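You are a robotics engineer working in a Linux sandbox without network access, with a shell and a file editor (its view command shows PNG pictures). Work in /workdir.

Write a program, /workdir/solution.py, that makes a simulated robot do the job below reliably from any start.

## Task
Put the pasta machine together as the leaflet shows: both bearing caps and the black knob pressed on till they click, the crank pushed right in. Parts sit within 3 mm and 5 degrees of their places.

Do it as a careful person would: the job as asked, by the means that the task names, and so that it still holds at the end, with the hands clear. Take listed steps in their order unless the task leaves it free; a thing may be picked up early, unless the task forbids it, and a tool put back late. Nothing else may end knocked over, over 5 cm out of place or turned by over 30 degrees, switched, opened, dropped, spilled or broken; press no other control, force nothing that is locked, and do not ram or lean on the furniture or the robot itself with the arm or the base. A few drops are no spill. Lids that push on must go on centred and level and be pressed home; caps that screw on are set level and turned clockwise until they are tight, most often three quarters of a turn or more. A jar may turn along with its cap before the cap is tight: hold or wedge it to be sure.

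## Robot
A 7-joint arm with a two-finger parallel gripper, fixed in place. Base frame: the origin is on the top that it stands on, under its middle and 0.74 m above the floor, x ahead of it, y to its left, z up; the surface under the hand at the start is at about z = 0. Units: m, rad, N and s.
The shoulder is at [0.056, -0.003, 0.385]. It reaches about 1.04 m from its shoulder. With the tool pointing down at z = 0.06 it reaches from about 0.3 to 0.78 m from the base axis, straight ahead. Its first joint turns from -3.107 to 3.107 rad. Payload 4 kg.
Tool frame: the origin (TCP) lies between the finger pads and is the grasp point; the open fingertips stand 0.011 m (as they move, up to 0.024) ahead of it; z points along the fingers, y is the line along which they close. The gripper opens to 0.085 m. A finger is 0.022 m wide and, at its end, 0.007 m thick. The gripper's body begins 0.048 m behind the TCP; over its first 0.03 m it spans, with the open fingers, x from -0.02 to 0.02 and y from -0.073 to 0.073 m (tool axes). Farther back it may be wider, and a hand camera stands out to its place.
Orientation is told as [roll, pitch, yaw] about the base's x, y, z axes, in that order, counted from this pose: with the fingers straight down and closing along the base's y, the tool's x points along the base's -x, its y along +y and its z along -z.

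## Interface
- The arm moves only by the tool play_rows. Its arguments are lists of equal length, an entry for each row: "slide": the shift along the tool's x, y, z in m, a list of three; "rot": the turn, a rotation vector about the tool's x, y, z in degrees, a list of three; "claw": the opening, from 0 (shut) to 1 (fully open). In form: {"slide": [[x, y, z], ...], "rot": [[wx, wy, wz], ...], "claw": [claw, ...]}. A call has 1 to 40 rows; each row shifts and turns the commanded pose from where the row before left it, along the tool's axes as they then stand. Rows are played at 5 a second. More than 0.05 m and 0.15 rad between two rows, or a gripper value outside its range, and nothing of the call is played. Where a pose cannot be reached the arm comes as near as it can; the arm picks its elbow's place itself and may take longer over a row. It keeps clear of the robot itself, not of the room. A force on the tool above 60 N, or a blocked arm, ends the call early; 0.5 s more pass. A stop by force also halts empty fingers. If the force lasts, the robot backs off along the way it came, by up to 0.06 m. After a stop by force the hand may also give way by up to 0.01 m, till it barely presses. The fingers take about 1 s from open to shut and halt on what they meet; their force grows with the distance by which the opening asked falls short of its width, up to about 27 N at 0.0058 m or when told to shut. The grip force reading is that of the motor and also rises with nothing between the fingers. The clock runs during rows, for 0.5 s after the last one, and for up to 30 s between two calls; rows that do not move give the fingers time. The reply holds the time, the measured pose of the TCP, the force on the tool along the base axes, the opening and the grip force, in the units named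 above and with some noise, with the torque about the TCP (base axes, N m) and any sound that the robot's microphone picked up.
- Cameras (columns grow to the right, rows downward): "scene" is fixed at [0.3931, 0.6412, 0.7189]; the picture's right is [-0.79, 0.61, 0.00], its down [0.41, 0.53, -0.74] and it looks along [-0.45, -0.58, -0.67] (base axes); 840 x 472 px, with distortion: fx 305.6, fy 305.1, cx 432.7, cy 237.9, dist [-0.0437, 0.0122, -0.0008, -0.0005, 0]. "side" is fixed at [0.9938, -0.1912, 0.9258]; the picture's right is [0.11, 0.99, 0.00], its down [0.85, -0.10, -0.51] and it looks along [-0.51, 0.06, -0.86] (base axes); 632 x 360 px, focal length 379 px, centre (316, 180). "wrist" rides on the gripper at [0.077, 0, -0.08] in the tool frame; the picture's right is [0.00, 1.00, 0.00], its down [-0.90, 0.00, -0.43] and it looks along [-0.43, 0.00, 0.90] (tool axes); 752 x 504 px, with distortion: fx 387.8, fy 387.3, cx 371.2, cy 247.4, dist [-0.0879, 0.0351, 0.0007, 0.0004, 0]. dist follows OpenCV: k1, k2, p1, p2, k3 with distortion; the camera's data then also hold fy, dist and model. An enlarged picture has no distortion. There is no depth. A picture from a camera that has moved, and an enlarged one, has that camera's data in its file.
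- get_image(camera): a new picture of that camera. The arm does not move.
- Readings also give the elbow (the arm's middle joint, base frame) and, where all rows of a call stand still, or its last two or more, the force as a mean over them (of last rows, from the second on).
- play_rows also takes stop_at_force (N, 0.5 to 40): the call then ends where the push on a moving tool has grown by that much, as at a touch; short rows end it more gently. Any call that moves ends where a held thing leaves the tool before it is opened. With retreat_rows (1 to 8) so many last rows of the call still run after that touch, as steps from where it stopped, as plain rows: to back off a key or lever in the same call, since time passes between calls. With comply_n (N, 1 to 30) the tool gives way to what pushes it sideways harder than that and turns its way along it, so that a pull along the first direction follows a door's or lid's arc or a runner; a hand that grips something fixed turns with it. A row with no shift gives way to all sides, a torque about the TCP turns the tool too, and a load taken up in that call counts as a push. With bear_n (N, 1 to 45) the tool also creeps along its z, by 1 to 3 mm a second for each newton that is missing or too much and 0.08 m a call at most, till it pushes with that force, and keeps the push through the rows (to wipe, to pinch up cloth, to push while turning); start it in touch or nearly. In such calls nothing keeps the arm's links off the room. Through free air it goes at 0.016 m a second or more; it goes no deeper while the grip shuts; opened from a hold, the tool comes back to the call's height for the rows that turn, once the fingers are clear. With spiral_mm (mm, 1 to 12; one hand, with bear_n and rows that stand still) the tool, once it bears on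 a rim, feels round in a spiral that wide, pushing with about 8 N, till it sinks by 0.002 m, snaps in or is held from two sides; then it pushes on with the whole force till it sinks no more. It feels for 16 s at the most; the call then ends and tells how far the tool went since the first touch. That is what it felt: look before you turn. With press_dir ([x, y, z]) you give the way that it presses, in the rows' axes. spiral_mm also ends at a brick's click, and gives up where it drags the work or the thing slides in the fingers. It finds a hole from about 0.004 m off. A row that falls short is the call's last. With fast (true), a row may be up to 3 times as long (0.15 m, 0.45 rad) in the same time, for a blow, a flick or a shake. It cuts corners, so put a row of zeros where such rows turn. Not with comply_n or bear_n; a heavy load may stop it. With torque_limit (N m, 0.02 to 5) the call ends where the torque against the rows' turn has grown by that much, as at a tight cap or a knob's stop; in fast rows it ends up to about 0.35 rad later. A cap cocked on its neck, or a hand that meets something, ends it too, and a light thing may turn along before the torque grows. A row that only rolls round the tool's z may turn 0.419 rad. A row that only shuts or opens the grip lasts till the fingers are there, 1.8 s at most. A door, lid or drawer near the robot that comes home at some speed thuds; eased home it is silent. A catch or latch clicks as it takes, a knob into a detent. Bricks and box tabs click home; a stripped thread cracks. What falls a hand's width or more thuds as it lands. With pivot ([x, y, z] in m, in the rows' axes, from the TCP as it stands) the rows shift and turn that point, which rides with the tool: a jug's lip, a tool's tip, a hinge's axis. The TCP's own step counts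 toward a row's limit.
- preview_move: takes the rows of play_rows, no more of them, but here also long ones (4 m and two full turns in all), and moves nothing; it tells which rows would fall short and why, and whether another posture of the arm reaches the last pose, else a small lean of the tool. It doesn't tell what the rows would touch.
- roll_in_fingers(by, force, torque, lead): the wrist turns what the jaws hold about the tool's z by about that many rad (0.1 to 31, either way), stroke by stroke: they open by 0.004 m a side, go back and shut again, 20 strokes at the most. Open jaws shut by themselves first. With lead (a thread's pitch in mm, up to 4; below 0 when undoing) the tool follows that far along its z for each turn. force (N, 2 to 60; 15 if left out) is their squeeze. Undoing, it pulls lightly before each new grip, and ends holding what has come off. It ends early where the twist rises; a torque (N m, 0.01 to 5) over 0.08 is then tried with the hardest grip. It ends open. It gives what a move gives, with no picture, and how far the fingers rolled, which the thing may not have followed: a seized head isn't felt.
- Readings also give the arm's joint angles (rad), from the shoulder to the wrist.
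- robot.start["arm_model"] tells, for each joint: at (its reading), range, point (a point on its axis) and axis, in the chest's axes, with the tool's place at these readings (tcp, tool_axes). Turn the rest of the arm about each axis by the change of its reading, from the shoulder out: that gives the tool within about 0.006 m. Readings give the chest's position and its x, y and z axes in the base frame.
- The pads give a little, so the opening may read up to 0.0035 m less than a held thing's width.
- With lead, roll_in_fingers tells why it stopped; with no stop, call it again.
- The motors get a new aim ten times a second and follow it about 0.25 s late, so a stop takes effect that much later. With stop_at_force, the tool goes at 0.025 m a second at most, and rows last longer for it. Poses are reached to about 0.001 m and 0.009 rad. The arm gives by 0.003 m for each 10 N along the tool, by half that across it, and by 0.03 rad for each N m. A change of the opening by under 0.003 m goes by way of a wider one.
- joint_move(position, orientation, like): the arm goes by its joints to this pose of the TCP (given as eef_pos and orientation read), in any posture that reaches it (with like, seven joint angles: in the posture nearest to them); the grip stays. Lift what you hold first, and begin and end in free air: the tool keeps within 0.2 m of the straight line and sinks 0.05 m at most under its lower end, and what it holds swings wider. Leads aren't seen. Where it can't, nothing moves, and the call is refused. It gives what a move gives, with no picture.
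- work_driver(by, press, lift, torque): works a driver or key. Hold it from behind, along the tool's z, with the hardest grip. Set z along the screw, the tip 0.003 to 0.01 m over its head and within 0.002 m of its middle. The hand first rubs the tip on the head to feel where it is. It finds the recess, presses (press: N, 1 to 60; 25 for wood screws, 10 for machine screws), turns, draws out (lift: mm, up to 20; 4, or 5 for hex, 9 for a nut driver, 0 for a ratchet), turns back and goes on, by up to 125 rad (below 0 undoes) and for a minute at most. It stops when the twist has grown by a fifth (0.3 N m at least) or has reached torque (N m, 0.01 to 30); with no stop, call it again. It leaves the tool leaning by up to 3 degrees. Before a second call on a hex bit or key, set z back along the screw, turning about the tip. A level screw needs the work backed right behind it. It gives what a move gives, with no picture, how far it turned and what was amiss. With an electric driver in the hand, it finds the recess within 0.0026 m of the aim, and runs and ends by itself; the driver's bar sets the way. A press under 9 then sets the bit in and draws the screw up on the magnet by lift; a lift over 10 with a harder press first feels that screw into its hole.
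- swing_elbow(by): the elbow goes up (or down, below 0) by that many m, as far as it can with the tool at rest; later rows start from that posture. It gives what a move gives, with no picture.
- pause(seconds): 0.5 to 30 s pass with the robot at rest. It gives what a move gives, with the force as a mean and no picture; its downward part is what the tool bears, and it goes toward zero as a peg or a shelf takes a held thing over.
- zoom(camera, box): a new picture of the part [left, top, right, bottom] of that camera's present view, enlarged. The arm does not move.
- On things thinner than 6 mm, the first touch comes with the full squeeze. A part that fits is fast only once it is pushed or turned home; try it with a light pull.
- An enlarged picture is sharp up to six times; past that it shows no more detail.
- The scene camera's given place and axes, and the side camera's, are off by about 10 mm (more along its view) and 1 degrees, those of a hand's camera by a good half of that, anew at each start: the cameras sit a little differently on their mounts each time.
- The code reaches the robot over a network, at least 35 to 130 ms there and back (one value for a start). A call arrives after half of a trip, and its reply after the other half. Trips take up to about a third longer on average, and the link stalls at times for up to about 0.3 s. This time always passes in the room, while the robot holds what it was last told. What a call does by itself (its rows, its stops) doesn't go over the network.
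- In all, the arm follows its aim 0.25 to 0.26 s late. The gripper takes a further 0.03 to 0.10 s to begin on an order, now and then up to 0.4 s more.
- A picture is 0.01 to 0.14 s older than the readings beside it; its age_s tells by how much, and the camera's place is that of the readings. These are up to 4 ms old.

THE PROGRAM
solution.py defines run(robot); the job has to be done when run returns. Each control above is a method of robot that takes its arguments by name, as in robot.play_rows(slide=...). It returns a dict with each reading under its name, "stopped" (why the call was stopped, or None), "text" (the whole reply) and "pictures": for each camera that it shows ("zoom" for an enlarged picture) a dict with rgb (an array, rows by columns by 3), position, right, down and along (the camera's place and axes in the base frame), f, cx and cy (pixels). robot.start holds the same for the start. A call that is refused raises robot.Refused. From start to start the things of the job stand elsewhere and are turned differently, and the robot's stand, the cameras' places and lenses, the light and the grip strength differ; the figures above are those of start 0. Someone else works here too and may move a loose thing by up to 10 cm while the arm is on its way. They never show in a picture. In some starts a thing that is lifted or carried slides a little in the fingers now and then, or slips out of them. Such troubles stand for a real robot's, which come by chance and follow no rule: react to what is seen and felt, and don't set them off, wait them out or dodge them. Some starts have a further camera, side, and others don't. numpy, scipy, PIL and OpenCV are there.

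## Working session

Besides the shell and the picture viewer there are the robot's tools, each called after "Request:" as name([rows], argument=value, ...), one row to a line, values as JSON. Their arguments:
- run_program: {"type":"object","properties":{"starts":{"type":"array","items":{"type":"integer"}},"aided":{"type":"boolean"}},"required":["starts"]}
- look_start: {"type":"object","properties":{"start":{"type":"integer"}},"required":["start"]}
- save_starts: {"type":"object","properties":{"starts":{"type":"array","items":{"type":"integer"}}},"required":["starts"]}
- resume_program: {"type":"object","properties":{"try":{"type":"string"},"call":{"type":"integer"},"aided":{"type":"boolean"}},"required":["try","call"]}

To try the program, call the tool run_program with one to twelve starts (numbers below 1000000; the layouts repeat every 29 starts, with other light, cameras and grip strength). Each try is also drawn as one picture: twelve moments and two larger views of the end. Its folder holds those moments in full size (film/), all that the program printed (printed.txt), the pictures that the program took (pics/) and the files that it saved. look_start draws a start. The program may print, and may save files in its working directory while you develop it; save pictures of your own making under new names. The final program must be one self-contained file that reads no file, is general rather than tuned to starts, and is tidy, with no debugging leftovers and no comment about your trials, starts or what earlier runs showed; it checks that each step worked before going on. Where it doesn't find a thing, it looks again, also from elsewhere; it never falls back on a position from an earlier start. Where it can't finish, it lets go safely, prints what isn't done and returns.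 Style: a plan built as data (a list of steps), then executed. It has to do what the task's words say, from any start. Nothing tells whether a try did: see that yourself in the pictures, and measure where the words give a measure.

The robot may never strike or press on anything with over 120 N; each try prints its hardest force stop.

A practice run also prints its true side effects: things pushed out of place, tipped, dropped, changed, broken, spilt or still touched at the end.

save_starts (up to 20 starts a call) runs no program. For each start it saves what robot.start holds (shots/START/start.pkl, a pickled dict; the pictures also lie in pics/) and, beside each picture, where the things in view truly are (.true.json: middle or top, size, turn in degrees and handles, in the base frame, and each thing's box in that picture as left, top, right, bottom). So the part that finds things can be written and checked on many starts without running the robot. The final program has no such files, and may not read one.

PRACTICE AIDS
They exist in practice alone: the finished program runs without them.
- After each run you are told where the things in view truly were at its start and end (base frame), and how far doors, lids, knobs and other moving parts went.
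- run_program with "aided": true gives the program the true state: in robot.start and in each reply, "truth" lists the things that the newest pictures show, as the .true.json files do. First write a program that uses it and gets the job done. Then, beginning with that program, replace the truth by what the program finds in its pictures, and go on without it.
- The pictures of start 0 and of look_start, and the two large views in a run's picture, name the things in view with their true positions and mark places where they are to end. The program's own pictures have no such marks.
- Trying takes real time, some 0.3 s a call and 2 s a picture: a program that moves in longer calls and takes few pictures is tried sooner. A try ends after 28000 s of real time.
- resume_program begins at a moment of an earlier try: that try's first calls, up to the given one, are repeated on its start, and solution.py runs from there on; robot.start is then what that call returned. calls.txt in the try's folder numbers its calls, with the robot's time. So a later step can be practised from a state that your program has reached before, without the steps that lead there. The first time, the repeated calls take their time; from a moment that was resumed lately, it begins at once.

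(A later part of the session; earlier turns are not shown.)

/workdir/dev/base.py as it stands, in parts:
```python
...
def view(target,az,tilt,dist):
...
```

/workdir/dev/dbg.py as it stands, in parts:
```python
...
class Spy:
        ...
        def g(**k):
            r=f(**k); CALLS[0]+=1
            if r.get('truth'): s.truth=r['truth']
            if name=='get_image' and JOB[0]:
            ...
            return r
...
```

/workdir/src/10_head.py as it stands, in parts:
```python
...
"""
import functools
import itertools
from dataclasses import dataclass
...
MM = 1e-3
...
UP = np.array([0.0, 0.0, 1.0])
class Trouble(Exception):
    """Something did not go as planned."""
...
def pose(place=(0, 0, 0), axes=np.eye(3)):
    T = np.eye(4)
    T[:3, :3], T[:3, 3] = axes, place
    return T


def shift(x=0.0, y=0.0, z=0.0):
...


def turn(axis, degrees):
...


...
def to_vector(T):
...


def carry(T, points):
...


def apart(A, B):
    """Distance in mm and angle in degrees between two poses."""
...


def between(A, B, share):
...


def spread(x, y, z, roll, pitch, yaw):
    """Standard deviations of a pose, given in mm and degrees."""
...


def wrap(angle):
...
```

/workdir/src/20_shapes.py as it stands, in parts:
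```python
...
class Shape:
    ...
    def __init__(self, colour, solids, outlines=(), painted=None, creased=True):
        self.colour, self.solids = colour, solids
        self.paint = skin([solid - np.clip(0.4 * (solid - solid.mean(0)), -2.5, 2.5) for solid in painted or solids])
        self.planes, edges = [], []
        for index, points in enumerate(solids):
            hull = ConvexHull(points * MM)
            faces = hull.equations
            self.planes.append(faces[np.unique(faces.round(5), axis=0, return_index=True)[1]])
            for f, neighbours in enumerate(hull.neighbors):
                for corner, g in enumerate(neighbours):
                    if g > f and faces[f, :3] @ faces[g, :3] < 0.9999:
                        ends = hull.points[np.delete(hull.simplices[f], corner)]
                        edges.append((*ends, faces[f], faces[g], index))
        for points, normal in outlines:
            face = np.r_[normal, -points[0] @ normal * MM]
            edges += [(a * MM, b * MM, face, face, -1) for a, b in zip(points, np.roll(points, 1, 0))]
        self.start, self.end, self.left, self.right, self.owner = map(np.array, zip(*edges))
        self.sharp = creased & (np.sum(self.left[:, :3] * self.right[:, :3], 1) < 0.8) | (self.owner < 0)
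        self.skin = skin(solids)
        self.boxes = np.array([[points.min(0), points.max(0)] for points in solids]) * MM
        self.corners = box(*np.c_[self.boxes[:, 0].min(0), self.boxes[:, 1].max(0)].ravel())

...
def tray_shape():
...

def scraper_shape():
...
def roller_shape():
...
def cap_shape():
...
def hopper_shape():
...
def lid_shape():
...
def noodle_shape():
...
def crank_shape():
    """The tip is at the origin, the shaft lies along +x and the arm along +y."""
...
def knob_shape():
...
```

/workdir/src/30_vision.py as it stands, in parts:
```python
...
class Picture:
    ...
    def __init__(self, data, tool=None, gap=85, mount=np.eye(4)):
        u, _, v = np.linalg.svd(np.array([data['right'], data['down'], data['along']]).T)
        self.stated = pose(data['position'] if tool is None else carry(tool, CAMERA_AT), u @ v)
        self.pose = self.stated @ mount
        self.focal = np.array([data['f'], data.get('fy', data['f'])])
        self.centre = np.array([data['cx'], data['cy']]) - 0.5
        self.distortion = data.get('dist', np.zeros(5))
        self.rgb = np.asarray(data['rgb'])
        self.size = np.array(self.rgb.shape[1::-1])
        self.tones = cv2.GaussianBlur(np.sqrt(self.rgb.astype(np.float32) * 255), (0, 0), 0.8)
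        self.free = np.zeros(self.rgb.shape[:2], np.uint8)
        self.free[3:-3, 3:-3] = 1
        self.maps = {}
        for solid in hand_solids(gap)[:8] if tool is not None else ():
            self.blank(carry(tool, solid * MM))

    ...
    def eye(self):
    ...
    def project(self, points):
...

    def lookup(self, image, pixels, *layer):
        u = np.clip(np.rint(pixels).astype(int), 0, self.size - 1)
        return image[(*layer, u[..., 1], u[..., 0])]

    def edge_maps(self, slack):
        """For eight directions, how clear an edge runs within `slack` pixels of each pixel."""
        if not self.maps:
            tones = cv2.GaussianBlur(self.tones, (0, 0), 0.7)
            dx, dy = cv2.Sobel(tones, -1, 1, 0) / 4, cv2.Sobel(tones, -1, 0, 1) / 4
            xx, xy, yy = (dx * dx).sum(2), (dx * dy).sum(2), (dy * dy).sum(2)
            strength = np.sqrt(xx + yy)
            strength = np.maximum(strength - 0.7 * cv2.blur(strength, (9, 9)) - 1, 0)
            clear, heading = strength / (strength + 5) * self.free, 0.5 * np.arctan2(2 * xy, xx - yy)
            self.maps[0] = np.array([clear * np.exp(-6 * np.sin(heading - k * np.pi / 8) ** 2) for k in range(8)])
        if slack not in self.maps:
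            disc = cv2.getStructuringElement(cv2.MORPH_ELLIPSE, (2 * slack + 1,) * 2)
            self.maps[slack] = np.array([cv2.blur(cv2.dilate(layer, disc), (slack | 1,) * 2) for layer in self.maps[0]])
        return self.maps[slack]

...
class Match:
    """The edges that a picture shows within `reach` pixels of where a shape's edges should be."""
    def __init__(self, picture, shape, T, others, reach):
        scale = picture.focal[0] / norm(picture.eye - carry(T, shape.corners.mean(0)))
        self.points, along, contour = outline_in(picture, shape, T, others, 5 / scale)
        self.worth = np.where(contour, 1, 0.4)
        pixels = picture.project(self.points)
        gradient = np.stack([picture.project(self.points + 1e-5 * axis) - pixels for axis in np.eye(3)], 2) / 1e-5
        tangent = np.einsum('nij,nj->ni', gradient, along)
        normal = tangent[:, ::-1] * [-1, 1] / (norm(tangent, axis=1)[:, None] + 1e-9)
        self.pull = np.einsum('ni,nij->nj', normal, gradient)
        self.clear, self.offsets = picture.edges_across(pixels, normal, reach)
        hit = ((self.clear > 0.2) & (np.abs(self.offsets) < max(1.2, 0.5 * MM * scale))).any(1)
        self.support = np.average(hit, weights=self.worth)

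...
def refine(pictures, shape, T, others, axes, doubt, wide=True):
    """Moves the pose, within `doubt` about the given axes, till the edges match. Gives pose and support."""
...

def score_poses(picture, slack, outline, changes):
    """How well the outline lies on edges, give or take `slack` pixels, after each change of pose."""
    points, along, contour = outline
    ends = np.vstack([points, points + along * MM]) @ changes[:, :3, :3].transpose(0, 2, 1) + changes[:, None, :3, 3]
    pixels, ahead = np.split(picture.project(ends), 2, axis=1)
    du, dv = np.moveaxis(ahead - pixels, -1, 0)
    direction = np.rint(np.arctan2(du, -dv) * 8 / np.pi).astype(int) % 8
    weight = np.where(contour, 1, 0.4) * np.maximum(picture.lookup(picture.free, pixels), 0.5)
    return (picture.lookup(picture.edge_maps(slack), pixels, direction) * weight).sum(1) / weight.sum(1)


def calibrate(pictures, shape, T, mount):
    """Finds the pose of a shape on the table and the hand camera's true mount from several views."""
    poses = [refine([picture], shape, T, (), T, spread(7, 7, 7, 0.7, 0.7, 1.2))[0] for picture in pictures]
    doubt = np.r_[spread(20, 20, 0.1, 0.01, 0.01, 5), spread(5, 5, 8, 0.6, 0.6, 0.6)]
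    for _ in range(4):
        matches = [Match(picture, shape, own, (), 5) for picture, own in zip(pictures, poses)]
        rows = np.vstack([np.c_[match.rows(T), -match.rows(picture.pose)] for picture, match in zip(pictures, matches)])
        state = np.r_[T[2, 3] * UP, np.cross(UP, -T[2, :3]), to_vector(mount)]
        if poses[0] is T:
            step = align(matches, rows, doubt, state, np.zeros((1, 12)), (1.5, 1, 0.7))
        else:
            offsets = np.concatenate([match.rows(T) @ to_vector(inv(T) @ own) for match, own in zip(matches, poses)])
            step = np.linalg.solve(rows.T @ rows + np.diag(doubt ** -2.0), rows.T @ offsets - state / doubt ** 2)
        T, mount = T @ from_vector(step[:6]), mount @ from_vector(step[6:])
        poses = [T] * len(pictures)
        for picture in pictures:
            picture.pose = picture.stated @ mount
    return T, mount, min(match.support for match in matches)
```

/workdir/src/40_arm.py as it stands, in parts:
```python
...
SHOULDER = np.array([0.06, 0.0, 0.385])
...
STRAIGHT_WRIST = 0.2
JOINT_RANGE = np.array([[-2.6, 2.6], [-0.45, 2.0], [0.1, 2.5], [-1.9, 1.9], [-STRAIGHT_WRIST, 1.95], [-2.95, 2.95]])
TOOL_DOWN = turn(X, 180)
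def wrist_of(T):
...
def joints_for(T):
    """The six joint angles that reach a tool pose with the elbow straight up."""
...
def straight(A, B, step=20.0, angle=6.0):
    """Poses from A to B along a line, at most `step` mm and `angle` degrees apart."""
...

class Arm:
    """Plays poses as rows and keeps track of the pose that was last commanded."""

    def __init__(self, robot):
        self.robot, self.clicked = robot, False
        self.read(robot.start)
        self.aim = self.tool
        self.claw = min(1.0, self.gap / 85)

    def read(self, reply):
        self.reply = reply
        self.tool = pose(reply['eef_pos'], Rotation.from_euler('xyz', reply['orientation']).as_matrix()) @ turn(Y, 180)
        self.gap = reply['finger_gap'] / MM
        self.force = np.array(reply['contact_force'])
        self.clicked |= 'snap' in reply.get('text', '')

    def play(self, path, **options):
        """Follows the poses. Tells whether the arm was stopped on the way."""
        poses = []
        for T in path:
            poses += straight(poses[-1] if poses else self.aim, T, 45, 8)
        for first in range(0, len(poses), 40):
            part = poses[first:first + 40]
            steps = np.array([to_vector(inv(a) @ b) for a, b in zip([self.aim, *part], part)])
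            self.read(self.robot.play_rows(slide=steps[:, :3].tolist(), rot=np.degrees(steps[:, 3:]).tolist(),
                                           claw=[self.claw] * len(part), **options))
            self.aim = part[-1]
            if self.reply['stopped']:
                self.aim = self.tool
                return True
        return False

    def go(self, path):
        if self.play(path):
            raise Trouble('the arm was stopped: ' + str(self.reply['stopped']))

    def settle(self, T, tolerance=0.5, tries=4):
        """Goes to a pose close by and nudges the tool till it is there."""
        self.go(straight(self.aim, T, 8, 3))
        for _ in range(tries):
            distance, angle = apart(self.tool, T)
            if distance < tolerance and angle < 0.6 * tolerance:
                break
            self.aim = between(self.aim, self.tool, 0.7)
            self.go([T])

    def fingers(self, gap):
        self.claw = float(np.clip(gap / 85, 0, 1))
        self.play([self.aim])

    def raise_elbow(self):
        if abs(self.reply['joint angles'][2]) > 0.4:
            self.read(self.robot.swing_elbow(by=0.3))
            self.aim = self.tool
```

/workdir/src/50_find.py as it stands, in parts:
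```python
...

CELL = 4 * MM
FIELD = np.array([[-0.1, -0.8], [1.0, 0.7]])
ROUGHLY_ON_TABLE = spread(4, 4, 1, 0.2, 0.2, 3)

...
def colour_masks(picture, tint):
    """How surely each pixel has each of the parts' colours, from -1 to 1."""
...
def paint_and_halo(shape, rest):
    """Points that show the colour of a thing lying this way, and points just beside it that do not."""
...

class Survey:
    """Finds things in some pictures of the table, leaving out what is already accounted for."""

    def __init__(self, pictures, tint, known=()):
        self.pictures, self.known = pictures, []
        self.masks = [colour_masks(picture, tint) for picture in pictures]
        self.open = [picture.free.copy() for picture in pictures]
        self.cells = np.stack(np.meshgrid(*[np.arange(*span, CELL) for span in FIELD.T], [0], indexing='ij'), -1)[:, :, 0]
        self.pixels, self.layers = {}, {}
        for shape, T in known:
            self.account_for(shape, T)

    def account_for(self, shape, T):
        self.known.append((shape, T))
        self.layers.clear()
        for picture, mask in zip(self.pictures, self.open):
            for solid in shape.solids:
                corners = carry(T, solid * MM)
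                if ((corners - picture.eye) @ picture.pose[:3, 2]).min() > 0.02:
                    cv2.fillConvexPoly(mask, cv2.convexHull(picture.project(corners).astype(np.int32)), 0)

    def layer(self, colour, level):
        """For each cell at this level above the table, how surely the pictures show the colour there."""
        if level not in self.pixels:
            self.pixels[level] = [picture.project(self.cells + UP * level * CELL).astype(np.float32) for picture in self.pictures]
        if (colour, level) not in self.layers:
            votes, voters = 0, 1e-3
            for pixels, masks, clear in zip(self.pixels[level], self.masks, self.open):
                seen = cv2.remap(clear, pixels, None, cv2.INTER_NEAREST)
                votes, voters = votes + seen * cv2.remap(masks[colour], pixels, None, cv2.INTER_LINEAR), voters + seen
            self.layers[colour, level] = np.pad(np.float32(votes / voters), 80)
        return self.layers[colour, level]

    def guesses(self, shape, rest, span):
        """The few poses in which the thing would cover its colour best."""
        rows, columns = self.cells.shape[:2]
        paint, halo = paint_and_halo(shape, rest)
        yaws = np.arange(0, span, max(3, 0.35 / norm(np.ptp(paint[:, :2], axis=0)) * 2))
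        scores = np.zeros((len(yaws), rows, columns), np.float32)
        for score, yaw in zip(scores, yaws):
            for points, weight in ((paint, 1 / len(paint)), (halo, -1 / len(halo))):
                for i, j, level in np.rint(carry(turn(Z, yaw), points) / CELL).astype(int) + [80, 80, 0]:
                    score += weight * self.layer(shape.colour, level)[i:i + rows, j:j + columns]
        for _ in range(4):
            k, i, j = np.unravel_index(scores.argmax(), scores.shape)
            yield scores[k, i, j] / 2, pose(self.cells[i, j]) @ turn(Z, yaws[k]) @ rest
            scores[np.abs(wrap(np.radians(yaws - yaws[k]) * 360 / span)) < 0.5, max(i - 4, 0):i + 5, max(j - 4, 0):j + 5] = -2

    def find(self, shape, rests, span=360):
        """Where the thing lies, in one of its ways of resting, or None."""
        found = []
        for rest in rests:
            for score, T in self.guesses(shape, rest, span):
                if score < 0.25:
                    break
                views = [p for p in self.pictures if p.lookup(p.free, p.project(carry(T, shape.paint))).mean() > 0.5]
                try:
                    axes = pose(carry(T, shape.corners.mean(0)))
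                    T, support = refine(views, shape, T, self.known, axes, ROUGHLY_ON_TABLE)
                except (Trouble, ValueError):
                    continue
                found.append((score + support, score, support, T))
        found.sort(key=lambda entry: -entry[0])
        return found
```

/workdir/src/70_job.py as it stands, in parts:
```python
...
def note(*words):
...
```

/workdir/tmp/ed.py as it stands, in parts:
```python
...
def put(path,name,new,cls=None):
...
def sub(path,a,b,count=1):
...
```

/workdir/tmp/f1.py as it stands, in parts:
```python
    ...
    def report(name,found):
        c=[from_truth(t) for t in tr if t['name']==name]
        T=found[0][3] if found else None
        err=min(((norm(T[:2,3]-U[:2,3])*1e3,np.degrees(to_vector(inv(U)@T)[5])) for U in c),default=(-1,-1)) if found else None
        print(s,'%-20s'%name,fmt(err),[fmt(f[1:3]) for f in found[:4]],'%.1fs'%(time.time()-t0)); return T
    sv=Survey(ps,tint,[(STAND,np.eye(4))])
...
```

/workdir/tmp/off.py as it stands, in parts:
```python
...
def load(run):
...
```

```bash
cd /workdir/tmp; cat > e.py <<'E'
from ed import *
sub(S,"np.clip(0.4 * (solid - solid.mean(0)), -2.5, 2.5)","np.clip(0.5 * (solid - solid.mean(0)), -5, 5)")
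put(F,'Survey','''
class Survey:
    """Finds things in some pictures of the table, leaving out what is already accounted for."""

    def __init__(self, pictures, tint, known=()):
        self.pictures, self.known = pictures, []
        self.masks = [colour_masks(picture, tint) for picture in pictures]
        self.open = [picture.free.copy() for picture in pictures]
        self.cells = np.stack(np.meshgrid(*[np.arange(*span, CELL) for span in FIELD.T], [0], indexing='ij'), -1)[:, :, 0]
        self.pixels, self.layers = {}, {}
        for shape, T in known:
            self.account_for(shape, T)

    def account_for(self, shape, T):
        self.known.append((shape, T))
        self.layers.clear()
        for picture, clear in zip(self.pictures, self.open):
            clear[picture.cover(shape, T) > 0] = 0

    def layer(self, colour, level):
        """For each cell at this level above the table, how surely the pictures show the colour there."""
        if level not in self.pixels:
            self.pixels[level] = [picture.project(self.cells + UP * level * CELL).astype(np.float32) for picture in self.pictures]
        if (colour, level) not in self.layers:
            votes, voters = 0, 1e-3
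            for pixels, masks, clear in zip(self.pixels[level], self.masks, self.open):
                seen = cv2.remap(clear, pixels, None, cv2.INTER_NEAREST)
                votes, voters = votes + seen * cv2.remap(masks[colour], pixels, None, cv2.INTER_LINEAR), voters + seen
            self.layers[colour, level] = np.pad(np.float32(votes / voters), MARGIN)
        return self.layers[colour, level]

    def guesses(self, shape, rest, span):
        """The few poses in which the thing would cover its colour best."""
        def mean(points, yaw):
            cells = np.rint(carry(turn(Z, yaw), points) / CELL).astype(int) + [MARGIN, MARGIN, 0]
            return sum(self.layer(shape.colour, level)[i:i + rows, j:j + columns] for i, j, level in cells) / len(cells)
        rows, columns = self.cells.shape[:2]
        paint, halo = paint_and_halo(shape, rest)
        yaws = np.arange(0, span, max(3, 0.7 / norm(np.ptp(paint[:, :2], axis=0))))
        scores = np.array([mean(paint, yaw) for yaw in yaws])
        scores = np.where(scores > 0.2, scores - [mean(halo, yaw) for yaw in yaws], 0)
        for _ in range(4):
            k, i, j = np.unravel_index(scores.argmax(), scores.shape)
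            if scores[k, i, j] > 0.4:
                yield pose(self.cells[i, j]) @ turn(Z, yaws[k]) @ rest
            scores[np.abs(wrap(np.radians(yaws - yaws[k]) * 360 / span)) < 0.5, max(i - 4, 0):i + 5, max(j - 4, 0):j + 5] = 0

    def likeness(self, shape, T):
        """How well the pictures show the thing's colour and its outline at this pose, each from 0 to 1."""
        colours, edges = [], []
        for picture, masks, clear in zip(self.pictures, self.masks, self.open):
            pixels = picture.project(carry(T, shape.paint))
            seen = picture.lookup(clear, pixels) > 0
            if seen.mean() > 0.4:
                colours.append(picture.lookup(masks[shape.colour], pixels[seen]) > -0.3)
                match = Match(picture, shape, T, self.known, 4)
                inside = cv2.erode(picture.cover(shape, T), np.ones((5, 5), np.uint8))
                edges.append(match.hit[picture.lookup(inside, picture.project(match.points)) == 0])
        if not colours:
            raise Trouble('it is out of sight')
        return np.concatenate(colours).mean(), np.concatenate(edges).mean()

    def find(self, shape, rests, span=360):
        """Where the thing lies, in one of its ways of resting, or None."""
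        found = []
        for T in (T for rest in rests for T in self.guesses(shape, rest, span)):
            views = [p for p, clear in zip(self.pictures, self.open) if p.lookup(clear, p.project(carry(T, shape.paint))).mean() > 0.4]
            try:
                T = refine(views, shape, T, self.known, pose(carry(T, shape.corners.mean(0))), ROUGHLY_ON_TABLE)[0]
                colour, outline = self.likeness(shape, T)
            except (Trouble, ValueError):
                continue
            found.append((colour + outline, colour, outline, T))
        found.sort(key=lambda entry: -entry[0])
        return [f for i, f in enumerate(found) if all(norm(f[3][:3, 3] - g[3][:3, 3]) > 0.004 for g in found[:i])]
''')
sub(F,"CELL = 4 * MM\n","CELL, MARGIN = 4 * MM, 70\n")
sub(V,'''    def lookup(self''','''    def cover(self, shape, T):
        """The pixels that a shape at this pose covers."""
        mask = np.zeros_like(self.free)
        for solid in shape.solids:
            corners = carry(T, solid * MM)
            if ((corners - self.eye) @ self.pose[:3, 2]).min() > 0.02:
                cv2.fillConvexPoly(mask, cv2.convexHull(np.rint(self.project(corners)).astype(np.int32)), 1)
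        return mask

    def lookup(self''')
sub(V,"        hit = ((self","        self.hit = ((self")
sub(V,"np.average(hit,","np.average(self.hit,")
put(V,'edge_maps','','Picture'); put(V,'score_poses',''); sub(V,"        self.maps = {}\n","")
E
python3 e.py; sed -i 's/for f in found\[:4\]/for f in found[:3]/' f1.py; (python3 f1.py 0 2 3 4 > l1.txt & python3 f1.py 5 6 7 28 > l2.txt; wait); cat l1.txt l2.txt | sed "s/'//g" | sort -s -k2,3 | cut -c1-100
```

```text
0 bearing cap          (1.72 178.72) [(0.92 0.93), (0.85 0.88)] 14.3s
0 bearing cap          (1.05 -179.35) [(0.85 0.88), (0.98 0.59), (0.72 0.48)] 14.7s
2 bearing cap          (0.37 179.69) [(0.90 0.89), (0.80 0.98)] 13.7s
2 bearing cap          (0.58 -178.71) [(0.80 0.98), (0.75 0.69)] 14.2s
3 bearing cap          (0.46 179.94) [(0.94 0.89), (0.84 0.89)] 13.9s
3 bearing cap          (0.46 -179.27) [(0.84 0.89), (0.94 0.31)] 14.4s
4 bearing cap          (1.14 -179.12) [(0.91 0.92), (0.83 0.95)] 13.7s
4 bearing cap          (1.13 179.73) [(0.83 0.95), (0.95 0.35)] 14.2s
5 bearing cap          (1.02 178.36) [(0.94 0.89), (0.78 0.84), (0.99 0.48)] 13.5s
5 bearing cap          (0.33 178.94) [(0.78 0.87), (0.99 0.48), (0.99 0.36)] 13.9s
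6 bearing cap          (0.48 -179.39) [(0.95 0.89), (0.85 0.91)] 13.8s
6 bearing cap          (0.58 -178.96) [(0.85 0.91)] 14.3s
7 bearing cap          (0.45 -179.96) [(0.89 0.95), (0.84 0.94)] 13.8s
7 bearing cap          (0.85 -178.72) [(0.84 0.94), (0.82 0.43)] 14.3s
28 bearing cap          (1.13 179.08) [(0.94 0.97), (0.89 0.95)] 13.7s
28 bearing cap          (0.46 178.57) [(0.89 0.95), (0.59 0.35)] 14.1s
6 crank                (0.43 0.26) [(0.98 0.89), (0.71 0.66), (0.84 0.40)] 14.9s
3 crank                (0.62 0.21) [(0.99 0.90), (0.92 0.46), (0.72 0.61)] 14.9s
28 crank                (0.97 -0.52) [(0.99 0.92), (0.72 0.67), (0.99 0.33)] 14.7s
5 crank                (1.04 0.18) [(0.96 0.88), (0.94 0.50), (0.68 0.62)] 14.5s
2 crank                (1.28 -0.59) [(0.99 0.90), (0.75 0.73), (1.00 0.44)] 14.8s
0 crank                (1.62 -0.22) [(0.98 0.77), (0.97 0.59), (0.72 0.68)] 15.3s
7 crank                (1.84 0.02) [(0.99 0.95), (1.00 0.47), (0.63 0.69)] 14.8s
4 crank                (2.81 -1.26) [(0.98 0.76), (0.98 0.44), (0.72 0.61)] 14.8s
0 crumb tray           (3.26 -0.55) [(1.00 0.73), (0.86 0.65), (0.71 0.30)] 8.5s
2 crumb tray           (1.85 0.36) [(1.00 0.90), (0.86 0.80), (0.86 0.61)] 7.6s
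3 crumb tray           (2.16 1.10) [(1.00 0.64), (0.85 0.68), (0.85 0.42)] 8.2s
4 crumb tray           (1.98 -0.17) [(1.00 0.84), (0.87 0.72), (0.72 0.31)] 7.7s
5 crumb tray           (0.69 0.24) [(0.99 0.62), (0.87 0.66), (0.71 0.27)] 8.2s
6 crumb tray           (1.35 -179.98) [(1.00 0.62), (0.75 0.63), (0.86 0.32)] 8.1s
7 crumb tray           (2.09 -0.07) [(1.00 0.82), (0.86 0.74), (0.82 0.48)] 7.9s
28 crumb tray           (2.02 0.33) [(1.00 0.81), (0.85 0.79), (0.80 0.50)] 7.8s
0 gap knob             (1.33 -155.58) [(0.98 0.96)] 13.8s
2 gap knob             (0.40 113.99) [(1.00 0.98)] 13.1s
3 gap knob             (0.55 92.01) [(0.99 0.99)] 13.4s
4 gap knob             (0.66 92.25) [(0.99 0.99)] 13.1s
5 gap knob             (0.97 -132.59) [(0.98 0.97)] 13.1s
6 gap knob             (0.73 116.81) [(0.98 0.98)] 13.3s
7 gap knob             (0.66 96.98) [(0.99 0.99)] 13.3s
28 gap knob             (0.93 -145.88) [(0.99 0.99)] 13.1s
6 hopper               (0.31 -179.55) [(0.94 0.93), (0.59 0.30)] 10.2s
7 hopper               (0.60 -0.27) [(0.94 0.96), (0.62 0.70), (0.56 0.26)] 10.1s
28 hopper               (0.71 0.13) [(0.96 0.94), (0.85 0.69), (0.48 0.24)] 9.8s
2 hopper               (1.07 -0.27) [(0.97 0.90), (0.93 0.45), (0.98 0.35)] 9.8s
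3 hopper               (1.24 -0.07) [(0.97 0.84), (0.91 0.47), (0.88 0.41)] 10.3s
0 hopper               (1.26 0.13) [(0.93 0.93), (0.91 0.49), (0.76 0.37)] 10.4s
4 hopper               (1.43 0.42) [(0.95 0.89), (0.87 0.28), (0.61 0.32)] 9.9s
5 hopper               (1.44 -0.32) [(0.80 0.89), (0.95 0.61), (0.83 0.34)] 10.2s
0 hopper lid           (0.79 -0.19) [(0.82 0.95), (0.82 0.74)] 9.2s
2 hopper lid           (0.51 -0.12) [(0.84 0.98), (0.80 0.75)] 8.3s
3 hopper lid           (0.97 -0.44) [(0.87 0.99), (0.79 0.71)] 8.9s
4 hopper lid           (0.90 -0.37) [(0.92 0.99), (0.85 0.74)] 8.5s
5 hopper lid           (0.88 0.47) [(0.81 0.95), (0.76 0.67)] 8.9s
6 hopper lid           (0.14 0.45) [(0.66 0.98)] 8.5s
7 hopper lid           (0.54 0.26) [(0.88 0.98), (0.86 0.79)] 8.6s
28 hopper lid           (1.51 -0.17) [(0.88 0.99), (0.82 0.78), (0.70 0.65)] 8.4s
0 leaflet              (0.43 0.37) [(0.94 0.81), (0.87 0.55), (0.85 0.50)] 7.9s
5 leaflet              (1.15 0.35) [(0.90 0.94), (0.82 0.70), (0.81 0.41)] 7.6s
6 leaflet              (1.35 0.84) [(0.93 0.85), (0.76 0.38), (0.73 0.37)] 7.6s
2 leaflet              (1.44 -0.10) [(0.98 0.94), (0.73 0.75), (0.83 0.48)] 7.0s
28 leaflet              (1.49 0.03) [(0.99 0.65), (0.89 0.48), (0.61 0.27)] 7.2s
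7 leaflet              (1.66 -0.20) [(0.92 0.98), (0.92 0.95), (0.87 0.60)] 7.3s
3 leaflet              (1.79 -0.35) [(1.00 0.69), (0.61 0.28), (0.64 0.21)] 7.5s
28 leaflet              (10.24 -0.24) [(0.88 0.59), (0.60 0.26), (0.54 0.18)] 4.8s
3 leaflet              (10.73 0.56) [(1.00 0.64), (0.93 0.57), (0.52 0.26)] 5.1s
4 leaflet              (2.12 0.04) [(0.99 0.63), (0.82 0.57), (0.52 0.24)] 4.6s
4 leaflet              (3.35 -0.78) [(0.98 0.60), (0.62 0.14), (0.53 0.18)] 7.1s
7 leaflet              (4.39 -0.68) [(1.00 1.00), (0.76 0.54), (0.79 0.49)] 4.6s
6 leaflet              (4.99 -0.03) [(0.99 0.77), (0.71 0.40), (0.68 0.39)] 4.8s
2 leaflet              (5.78 -0.26) [(0.99 1.00), (0.80 0.84), (0.94 0.68)] 4.4s
0 leaflet              (6.26 -0.04) [(0.87 0.83), (0.81 0.46), (0.82 0.41)] 5.3s
5 leaflet              (7.54 0.72) [(0.96 0.99), (0.98 0.90), (0.94 0.68)] 5.1s
0 noodle attachment    (0.91 -0.19) [(0.94 0.86), (0.97 0.45), (0.67 0.44)] 9.8s
2 noodle attachment    (0.55 0.59) [(0.94 0.88), (0.97 0.41), (0.81 0.41)] 9.1s
3 noodle attachment    (0.99 -0.06) [(0.85 0.84), (0.97 0.38), (0.71 0.32)] 9.7s
4 noodle attachment    (0.42 -0.32) [(0.91 0.87), (0.90 0.47), (0.73 0.35)] 9.2s
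5 noodle attachment    (1.47 -0.38) [(0.92 0.89), (0.65 0.39), (0.44 0.49)] 9.6s
6 noodle attachment    (0.15 0.17) [(0.92 0.80), (0.81 0.66), (0.85 0.44)] 9.2s
7 noodle attachment    (0.32 0.14) [(0.96 0.81), (1.00 0.57), (0.83 0.39)] 9.3s
28 noodle attachment    (1.32 0.68) [(0.96 0.86), (0.98 0.34), (0.75 0.56)] 8.9s
0 pasta machine frame  (7.30 -2.45) [(0.93 0.62)] 3.5s
2 pasta machine frame  (2.38 -0.10) [(0.96 0.96)] 2.7s
3 pasta machine frame  (9.88 -0.00) [(0.96 0.67)] 3.3s
4 pasta machine frame  (9.12 -1.76) [(0.94 0.56), (0.63 0.28), (0.50 0.28)] 3.0s
5 pasta machine frame  (4.71 0.46) [(0.92 0.64), (0.49 0.29)] 3.3s
6 pasta machine frame  (3.29 -0.28) [(0.97 0.70)] 2.8s
7 pasta machine frame  (3.34 -2.26) [(0.93 0.60)] 2.5s
28 pasta machine frame  (7.58 -0.78) [(0.97 0.69), (0.77 0.25)] 2.9s
7 scraper              (0.27 -0.39) [(0.99 0.84), (0.98 0.78), (0.97 0.77)] 12.1s
7 scraper              (0.40 -0.10) [(0.98 0.78), (0.96 0.74), (0.87 0.69)] 12.8s
3 scraper              (0.71 -0.22) [(0.99 0.82), (1.00 0.73), (0.97 0.68)] 12.2s
5 scraper              (0.75 0.13) [(0.98 0.74), (0.95 0.70), (0.89 0.61)] 12.7s
4 scraper              (0.89 -0.29) [(0.99 0.80), (0.97 0.68), (0.88 0.60)] 12.7s
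5 scraper              (0.89 -0.32) [(0.99 0.83), (0.98 0.74), (0.96 0.71)] 12.0s
3 scraper              (0.93 -0.49) [(1.00 0.73), (0.99 0.56), (1.00 0.54)] 12.9s
0 scraper              (0.94 -0.10) [(0.99 0.88), (0.99 0.82), (0.95 0.77)] 12.5s
28 scraper              (1.12 -0.30) [(0.99 0.83), (0.95 0.64), (0.86 0.59)] 12.6s
28 scraper              (1.23 -0.18) [(1.00 0.89), (0.99 0.83), (0.97 0.77)] 11.8s
2 scraper              (1.67 0.10) [(0.99 0.86), (0.99 0.81), (0.96 0.73)] 11.8s
2 scraper              (1.70 0.44) [(0.99 0.81), (0.97 0.66), (0.87 0.66)] 12.6s
6 scraper              (1.70 -179.21) [(0.98 0.75), (0.94 0.64), (0.85 0.56)] 12.9s
6 scraper              (1.79 0.47) [(1.00 0.83), (0.98 0.75), (0.89 0.62)] 12.2s
4 scraper              (1.89 0.18) [(0.98 0.84), (0.99 0.80), (0.96 0.70)] 11.9s
0 scraper              (2.30 0.30) [(0.99 0.82), (0.96 0.74), (0.88 0.67)] 13.3s
0 steel roller         (1.79 0.15) [(0.99 0.96), (1.00 0.94), (0.88 0.63)] 11.0s
0 steel roller         (1.79 0.18) [(1.00 0.94), (0.94 0.75), (0.88 0.63)] 11.7s
2 steel roller         (1.97 -0.02) [(1.00 0.96), (1.00 0.91), (0.88 0.66)] 10.4s
2 steel roller         (1.31 0.06) [(1.00 0.91), (0.92 0.79), (0.88 0.66)] 11.0s
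3 steel roller         (1.74 -0.27) [(1.00 0.91), (0.99 0.92), (0.87 0.67)] 10.9s
3 steel roller         (1.21 -0.22) [(0.99 0.92), (0.94 0.79), (0.87 0.67)] 11.5s
4 steel roller         (2.56 -0.42) [(1.00 0.94), (1.00 0.92), (0.90 0.65)] 10.5s
4 steel roller         (1.43 -0.30) [(1.00 0.92), (0.94 0.78), (0.90 0.65)] 11.1s
5 steel roller         (1.27 -0.49) [(0.99 0.97), (1.00 0.93), (0.92 0.54)] 10.8s
5 steel roller         (1.68 -0.30) [(1.00 0.93), (0.93 0.77), (0.92 0.54)] 11.3s
6 steel roller         (0.90 -179.65) [(1.00 0.97), (1.00 0.94), (0.84 0.61)] 10.8s
6 steel roller         (1.66 -179.61) [(1.00 0.94), (0.93 0.79), (0.84 0.61)] 11.4s
7 steel roller         (1.42 0.10) [(1.00 0.95), (1.00 0.94), (0.86 0.75)] 10.7s
7 steel roller         (0.86 0.18) [(1.00 0.94), (0.94 0.82), (0.86 0.75)] 11.3s
28 steel roller         (0.85 0.55) [(1.00 0.91), (1.00 0.90), (0.83 0.59)] 10.4s
28 steel roller         (0.80 0.56) [(1.00 0.90), (0.92 0.70), (0.83 0.59)] 11.0s
```

```bash
cd /workdir/tmp; python3 - <<'E'
import pickle,numpy as np
np.set_printoptions(precision=2,suppress=True)
Q=np.array([pickle.load(open('/workdir/shots/%d/start.pkl'%s,'rb'))['joint angles'] for s in range(29)]); print(Q.min(0),Q.max(0))
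E
cat > e.py <<'E'
from ed import *
# ---- finder
put(F,'find','''
    def find(self, shape, rests=(np.eye(4),), span=360):
        """Where the thing lies, in one of its ways of resting, or None."""
        best, found = 1.45, None
        for T in (T for rest in rests for T in self.guesses(shape, rest, span)):
            middle = pose(carry(T, shape.corners.mean(0)))
            with contextlib.suppress(Trouble):
                T = refine(self.showing(shape, T), shape, T, self.known, middle, ROUGHLY_ON_TABLE)[0]
                colour, outline = self.likeness(shape, T)
                if colour + outline > best and min(colour, outline) > 0.5:
                    best, found = colour + outline, T
        note('find', shape.colour, best, found)
        if found is not None:
            self.account_for(shape, found)
        return found
''','Survey')
put(F,'likeness','''
    def showing(self, shape, T):
        """The pictures in which a good part of the thing is in view."""
        paint = carry(T, shape.paint)
        pictures = [p for p in self.pictures if p.lookup(self.open[p], p.project(paint)).mean() > 0.3]
        if not pictures:
            raise Trouble('it is out of sight')
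        return pictures

    def likeness(self, shape, T):
        """How well the pictures show the thing's colour and its outline at this pose, each from 0 to 1."""
        colours, edges = [], []
        for picture in self.showing(shape, T):
            pixels = picture.project(carry(T, shape.paint))
            pixels = pixels[picture.lookup(self.open[picture], pixels) > 0]
            colours.append(picture.lookup(self.masks[picture][shape.colour], pixels) > -0.3)
            match = Match(picture, shape, T, self.known, 4)
            inside = cv2.erode(picture.cover(shape, T), np.ones((5, 5), np.uint8))
            edges.append(match.hit[picture.lookup(inside, picture.project(match.points)) == 0])
        return np.concatenate(colours).mean(), np.concatenate(edges).mean()
''','Survey')
put(F,'__init__','''
    def __init__(self, pictures, tint, known):
        self.pictures, self.known = pictures, []
        self.masks = {picture: colour_masks(picture, tint) for picture in pictures}
        self.open = {picture: picture.free.copy() for picture in pictures}
        self.pixels, self.layers = {}, {}
        for shape, T in known:
            self.account_for(shape, T)
''','Survey')
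put(F,'account_for','''
    def account_for(self, shape, T):
        self.known.append((shape, T))
        self.layers.clear()
        for picture in self.pictures:
            self.open[picture][picture.cover(shape, T) > 0] = 0
''','Survey')
put(F,'layer','''
    def layer(self, colour, level):
        """For each cell at this level above the table, how surely the pictures show the colour there."""
        if level not in self.pixels:
            self.pixels[level] = [np.float32(picture.project(CELLS + UP * level * CELL)) for picture in self.pictures]
        if (colour, level) not in self.layers:
            votes, voters = 0, 1e-3
            for picture, pixels in zip(self.pictures, self.pixels[level]):
                seen = cv2.remap(self.open[picture], pixels, None, cv2.INTER_NEAREST)
                votes += seen * cv2.remap(self.masks[picture][colour], pixels, None, cv2.INTER_LINEAR)
                voters += seen
            self.layers[colour, level] = np.pad(np.float32(votes / voters), MARGIN)
        return self.layers[colour, level]
''','Survey')
sub(F,"self.cells","CELLS",0)
sub(F,"FIELD = np.array([[-0.1, -0.8], [1.0, 0.7]])\n","CELLS = np.stack(np.meshgrid(np.arange(-0.1, 1.0, CELL), np.arange(-0.8, 0.8, CELL), 0, indexing='ij'), -1)[:, :, 0]\n")
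sub('src/10_head.py',"import functools\n","import contextlib\nimport functools\n")
sub(V,'''def calibrate(pictures, shape, T, mount):''','''def confirm(pictures, shape, T, others, axes, little, much):
    """The pose refined within `little` doubt, unless one within `much` doubt fits clearly better."""
    near, near_support = refine(pictures, shape, T, others, axes, little, wide=False)
    far, far_support = refine(pictures, shape, T, others, axes, much)
    note('confirm', near_support, to_vector(inv(axes) @ near @ inv(T) @ axes), far_support, to_vector(inv(axes) @ far @ inv(T) @ axes))
    return (far, far_support) if far_support > near_support + 0.06 else (near, near_support)


def calibrate(pictures, shape, T, others, mount):''')
sub(V,"refine([picture], shape, T, (), T, spread(7","refine([picture], shape, T, others, T, spread(7")
sub(V,"Match(picture, shape, own, (), 5)","Match(picture, shape, own, others, 5)")
# ---- arm
sub(A,"[-0.45, 2.0]","[-0.25, 2.0]")
put(A,'Arm','''
class Arm:
    """Plays poses as rows and keeps track of the pose that was last commanded."""

    def __init__(self, robot):
        self.robot, self.clicked = robot, False
        self.read(robot.start)
        self.aim = self.tool
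        self.claw = min(1.0, self.gap / 85)

    def read(self, reply):
        self.reply = reply
        self.tool = pose(reply['eef_pos'], Rotation.from_euler('xyz', reply['orientation']).as_matrix()) @ turn(Y, 180)
        self.gap = reply['finger_gap'] / MM
        self.clicked |= 'heard:' in reply['text'] and 'snap' in reply['text']

    def call(self, control, **arguments):
        try:
            self.read(getattr(self.robot, control)(**arguments))
        except self.robot.Refused as refusal:
            raise Trouble(f'the robot refused: {refusal}') from None
        if self.reply['stopped']:
            self.aim = self.tool
            if 'left the tool' in self.reply['stopped']:
                raise Trouble('it slipped out of the fingers')
        return bool(self.reply['stopped'])

    def play(self, path, **options):
        """Follows the poses. Tells whether the arm was stopped on the way."""
        poses = []
        for T in path:
            poses += straight(poses[-1] if poses else self.aim, T, 45, 8)
        for first in range(0, len(poses), 40):
            part = poses[first:first + 40]
            steps = np.array([to_vector(inv(a) @ b) for a, b in zip([self.aim, *part], part)])
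            if self.call('play_rows', slide=steps[:, :3].tolist(), rot=np.degrees(steps[:, 3:]).tolist(),
                         claw=[self.claw] * len(part), **options):
                return True
            self.aim = part[-1]
        return False

    def go(self, path):
        if self.play(path):
            raise Trouble('the arm was ' + self.reply['stopped'].split(';')[0])
        if apart(self.tool, self.aim)[0] > 12:
            self.aim = self.tool
            raise Trouble('the arm fell short')

    def feel(self, goal, pace, force):
        """Goes straight to the goal, `pace` mm a row. Tells whether a touch stopped it."""
        return self.play(straight(self.aim, goal, pace, 1), stop_at_force=force)

    def settle(self, T, tolerance=0.5, tries=4):
        """Goes to a pose close by and nudges the tool till it is there."""
        self.go(straight(self.aim, T, 8, 3))
        for _ in range(tries):
            distance, angle = apart(self.tool, T)
            if distance < tolerance and angle < 0.6 * tolerance:
                break
            self.aim = between(self.aim, self.tool, 0.7)
            self.go([T])

    def swing(self, path):
        """Follows a long path in stages, as the elbow strays sideways whenever the hand leans."""
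        leans = [np.prod(np.sin(joints_for(T)[3:5])) for T in path]
        first = 0
        for end in range(1, len(path) + 1):
            if end == len(path) or abs(leans[end] - leans[first]) > 0.2:
                self.go(path[first:end])
                self.raise_elbow()
                first = end

    def raise_elbow(self):
        outward, elbow = wrist_of(self.tool) - SHOULDER, self.reply['elbow'] - SHOULDER
        if abs(np.cross(outward, elbow)[Z]) > 0.08 * norm(outward[:2]):
            note('elbow', np.cross(outward, elbow)[Z] / norm(outward[:2]), np.array(self.reply['joint angles']))
            self.call('swing_elbow', by=0.3)
            note('raised', np.array(self.reply['joint angles']), to_vector(inv(self.aim) @ self.tool), self.reply['text'])
            self.aim = self.tool

    def fingers(self, gap):
        self.claw = float(np.clip(gap / 85, 0, 1))
        self.play([self.aim])
''')
E
python3 e.py
cat > ../src/60_plan.py <<'E'


# ---------------------------------------------------------------- the plan

@dataclass(frozen=True, eq=False)
class Kind:
    """A sort of part: how it looks, how it may lie, and how the fingers hold it."""
    name: str
    shape: Shape
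    width: float                   # between the pads, mm
    hold: tuple                    # middle of the patch that the pads press on, mm
    depth: float                   # how far below that the fingertips may go, mm
    tilt: float = 15               # the tilt of the hand that shows the held part best, degrees
    headings: tuple = (0, 180)     # on which sides of the part the camera may stand, degrees
    offsets: tuple = (0,)          # other holds along the part, mm
    rests: tuple = (np.eye(4),)    # how it lies ready on the table, then how else it may lie there
    twins: tuple = (0, 180)        # turns about its z that leave it looking the same, degrees
    spin: int = None               # the axis about which its turn does not matter


@dataclass(frozen=True, eq=False)
class Step:
    title: str
    kind: Kind
    seat: np.ndarray               # the part's place in the frame's axes
    gates: tuple                   # how far from there it enters narrow places, mm
    slack: float = 8               # how far the fingers open there, mm
    leans: tuple = (np.eye(4),)    # how it may be held against that place when the fingers let go
    way: tuple = (0, 0, 1)         # the side that it comes from
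    press: tuple = None            # finger gap and height for pressing on it, mm
    clicks: bool = False


ALL_ROUND = tuple(range(0, 360, 30))
CRANK_LYING = shift(z=5.1) @ turn(Y, -4.8) @ turn(X, -2.4)
CRANK_OVERTURNED = shift(z=5.1) @ turn(Y, -4.8) @ turn(X, 182.4)
TRAY = Kind('crumb tray', tray_shape(), 56, (0, 0, 15), 7, offsets=(0, 6, 12))
SCRAPER = Kind('scraper', scraper_shape(), 16, (0, 0, 6), 4.5, tilt=5, offsets=(5,))
ROLLER = Kind('steel roller', roller_shape(), 25, (0, 0, 0), 7, tilt=10, rests=(shift(z=20.2), shift(z=12.5)), spin=X)
CAP = Kind('bearing cap', cap_shape(), 54, (0, 0, 23), 6.5, tilt=0,
           rests=(np.eye(4), shift(x=-21, z=7.6) @ turn(Y, 90), shift(x=21, z=7.6) @ turn(Y, -90)))
HOPPER = Kind('hopper', hopper_shape(), 54, (0, 0, 45), 18)
LID = Kind('hopper lid', lid_shape(), 21.8, (0, 0, 25), 12, tilt=10)
NOODLE = Kind('noodle attachment', noodle_shape(), 48, (0, 0, 37), 8)
CRANK = Kind('crank', crank_shape(), 10, (35, 0, 0), 6, tilt=0, rests=(CRANK_LYING, CRANK_OVERTURNED), twins=(0,))
KNOB = Kind('gap knob', knob_shape(), 32, (0, 0, 12), 7, tilt=0, headings=ALL_ROUND, twins=ALL_ROUND, spin=Z)
PLAINEST_FIRST = TRAY, LID, NOODLE, HOPPER, ROLLER, SCRAPER, KNOB, CAP, CRANK

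ON_PIN_TIPS = shift(z=27 + 12) @ turn(X, 19) @ shift(z=-27)
ARM_RAISED = tuple(shift(x=6) @ turn(X, side * angle) for angle in (90, 75, 60, 45) for side in (1, -1))
PLAN = [
    Step('crumb tray between the rails', TRAY, shift(0, 0, 10.1), (105, 3)),
    Step('rear scraper into its slots', SCRAPER, shift(0, 13.5, 65.9), (49,), slack=6, press=(0, 16.4)),
    Step('front scraper into its slots', SCRAPER, shift(0, -13.5, 65.9), (49,), slack=4, press=(0, 16.4)),
    Step('rear roller into its slots', ROLLER, shift(0, 13.5, 95), (32,), slack=6, press=(0, 12.5)),
    Step('front roller into its slots', ROLLER, shift(0, -13.5, 95), (32,), slack=5, press=(0, 12.5),
         leans=(turn(X, 48), turn(X, 55))),
    Step('left bearing cap on till it clicks', CAP, shift(-84.1, 0, 100.9), (13.5,), press=(30, 30), clicks=True),
    Step('right bearing cap on till it clicks', CAP, shift(84.1, 0, 100.9), (13.5,), press=(30, 30), clicks=True),
    Step('hopper onto the pins of the caps', HOPPER, shift(0, 0, 113), (12,)),
    Step('lid onto the hopper', LID, shift(0, 0, 152.2), (7,), press=(0, 32)),
    Step('noodle attachment onto the front pins', NOODLE, shift(0, -72, 40), (6,), slack=6, press=(0, 37),
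         leans=(ON_PIN_TIPS,)),
    Step('crank right into its socket', CRANK, shift(101, -13.5, 95) @ turn(X, -90), (18,), way=(1, 0, 0),
         leans=ARM_RAISED),
    Step('knob on till it clicks', KNOB, shift(-125, 0, 94.6), (12,), press=(0, 19.6), clicks=True),
]
E
```

```text
[-0.94  0.2  -1.38  1.28 -0.45  1.02 -2.76] [0.58 0.77 0.88 1.85 0.69 1.43 2.62]
```

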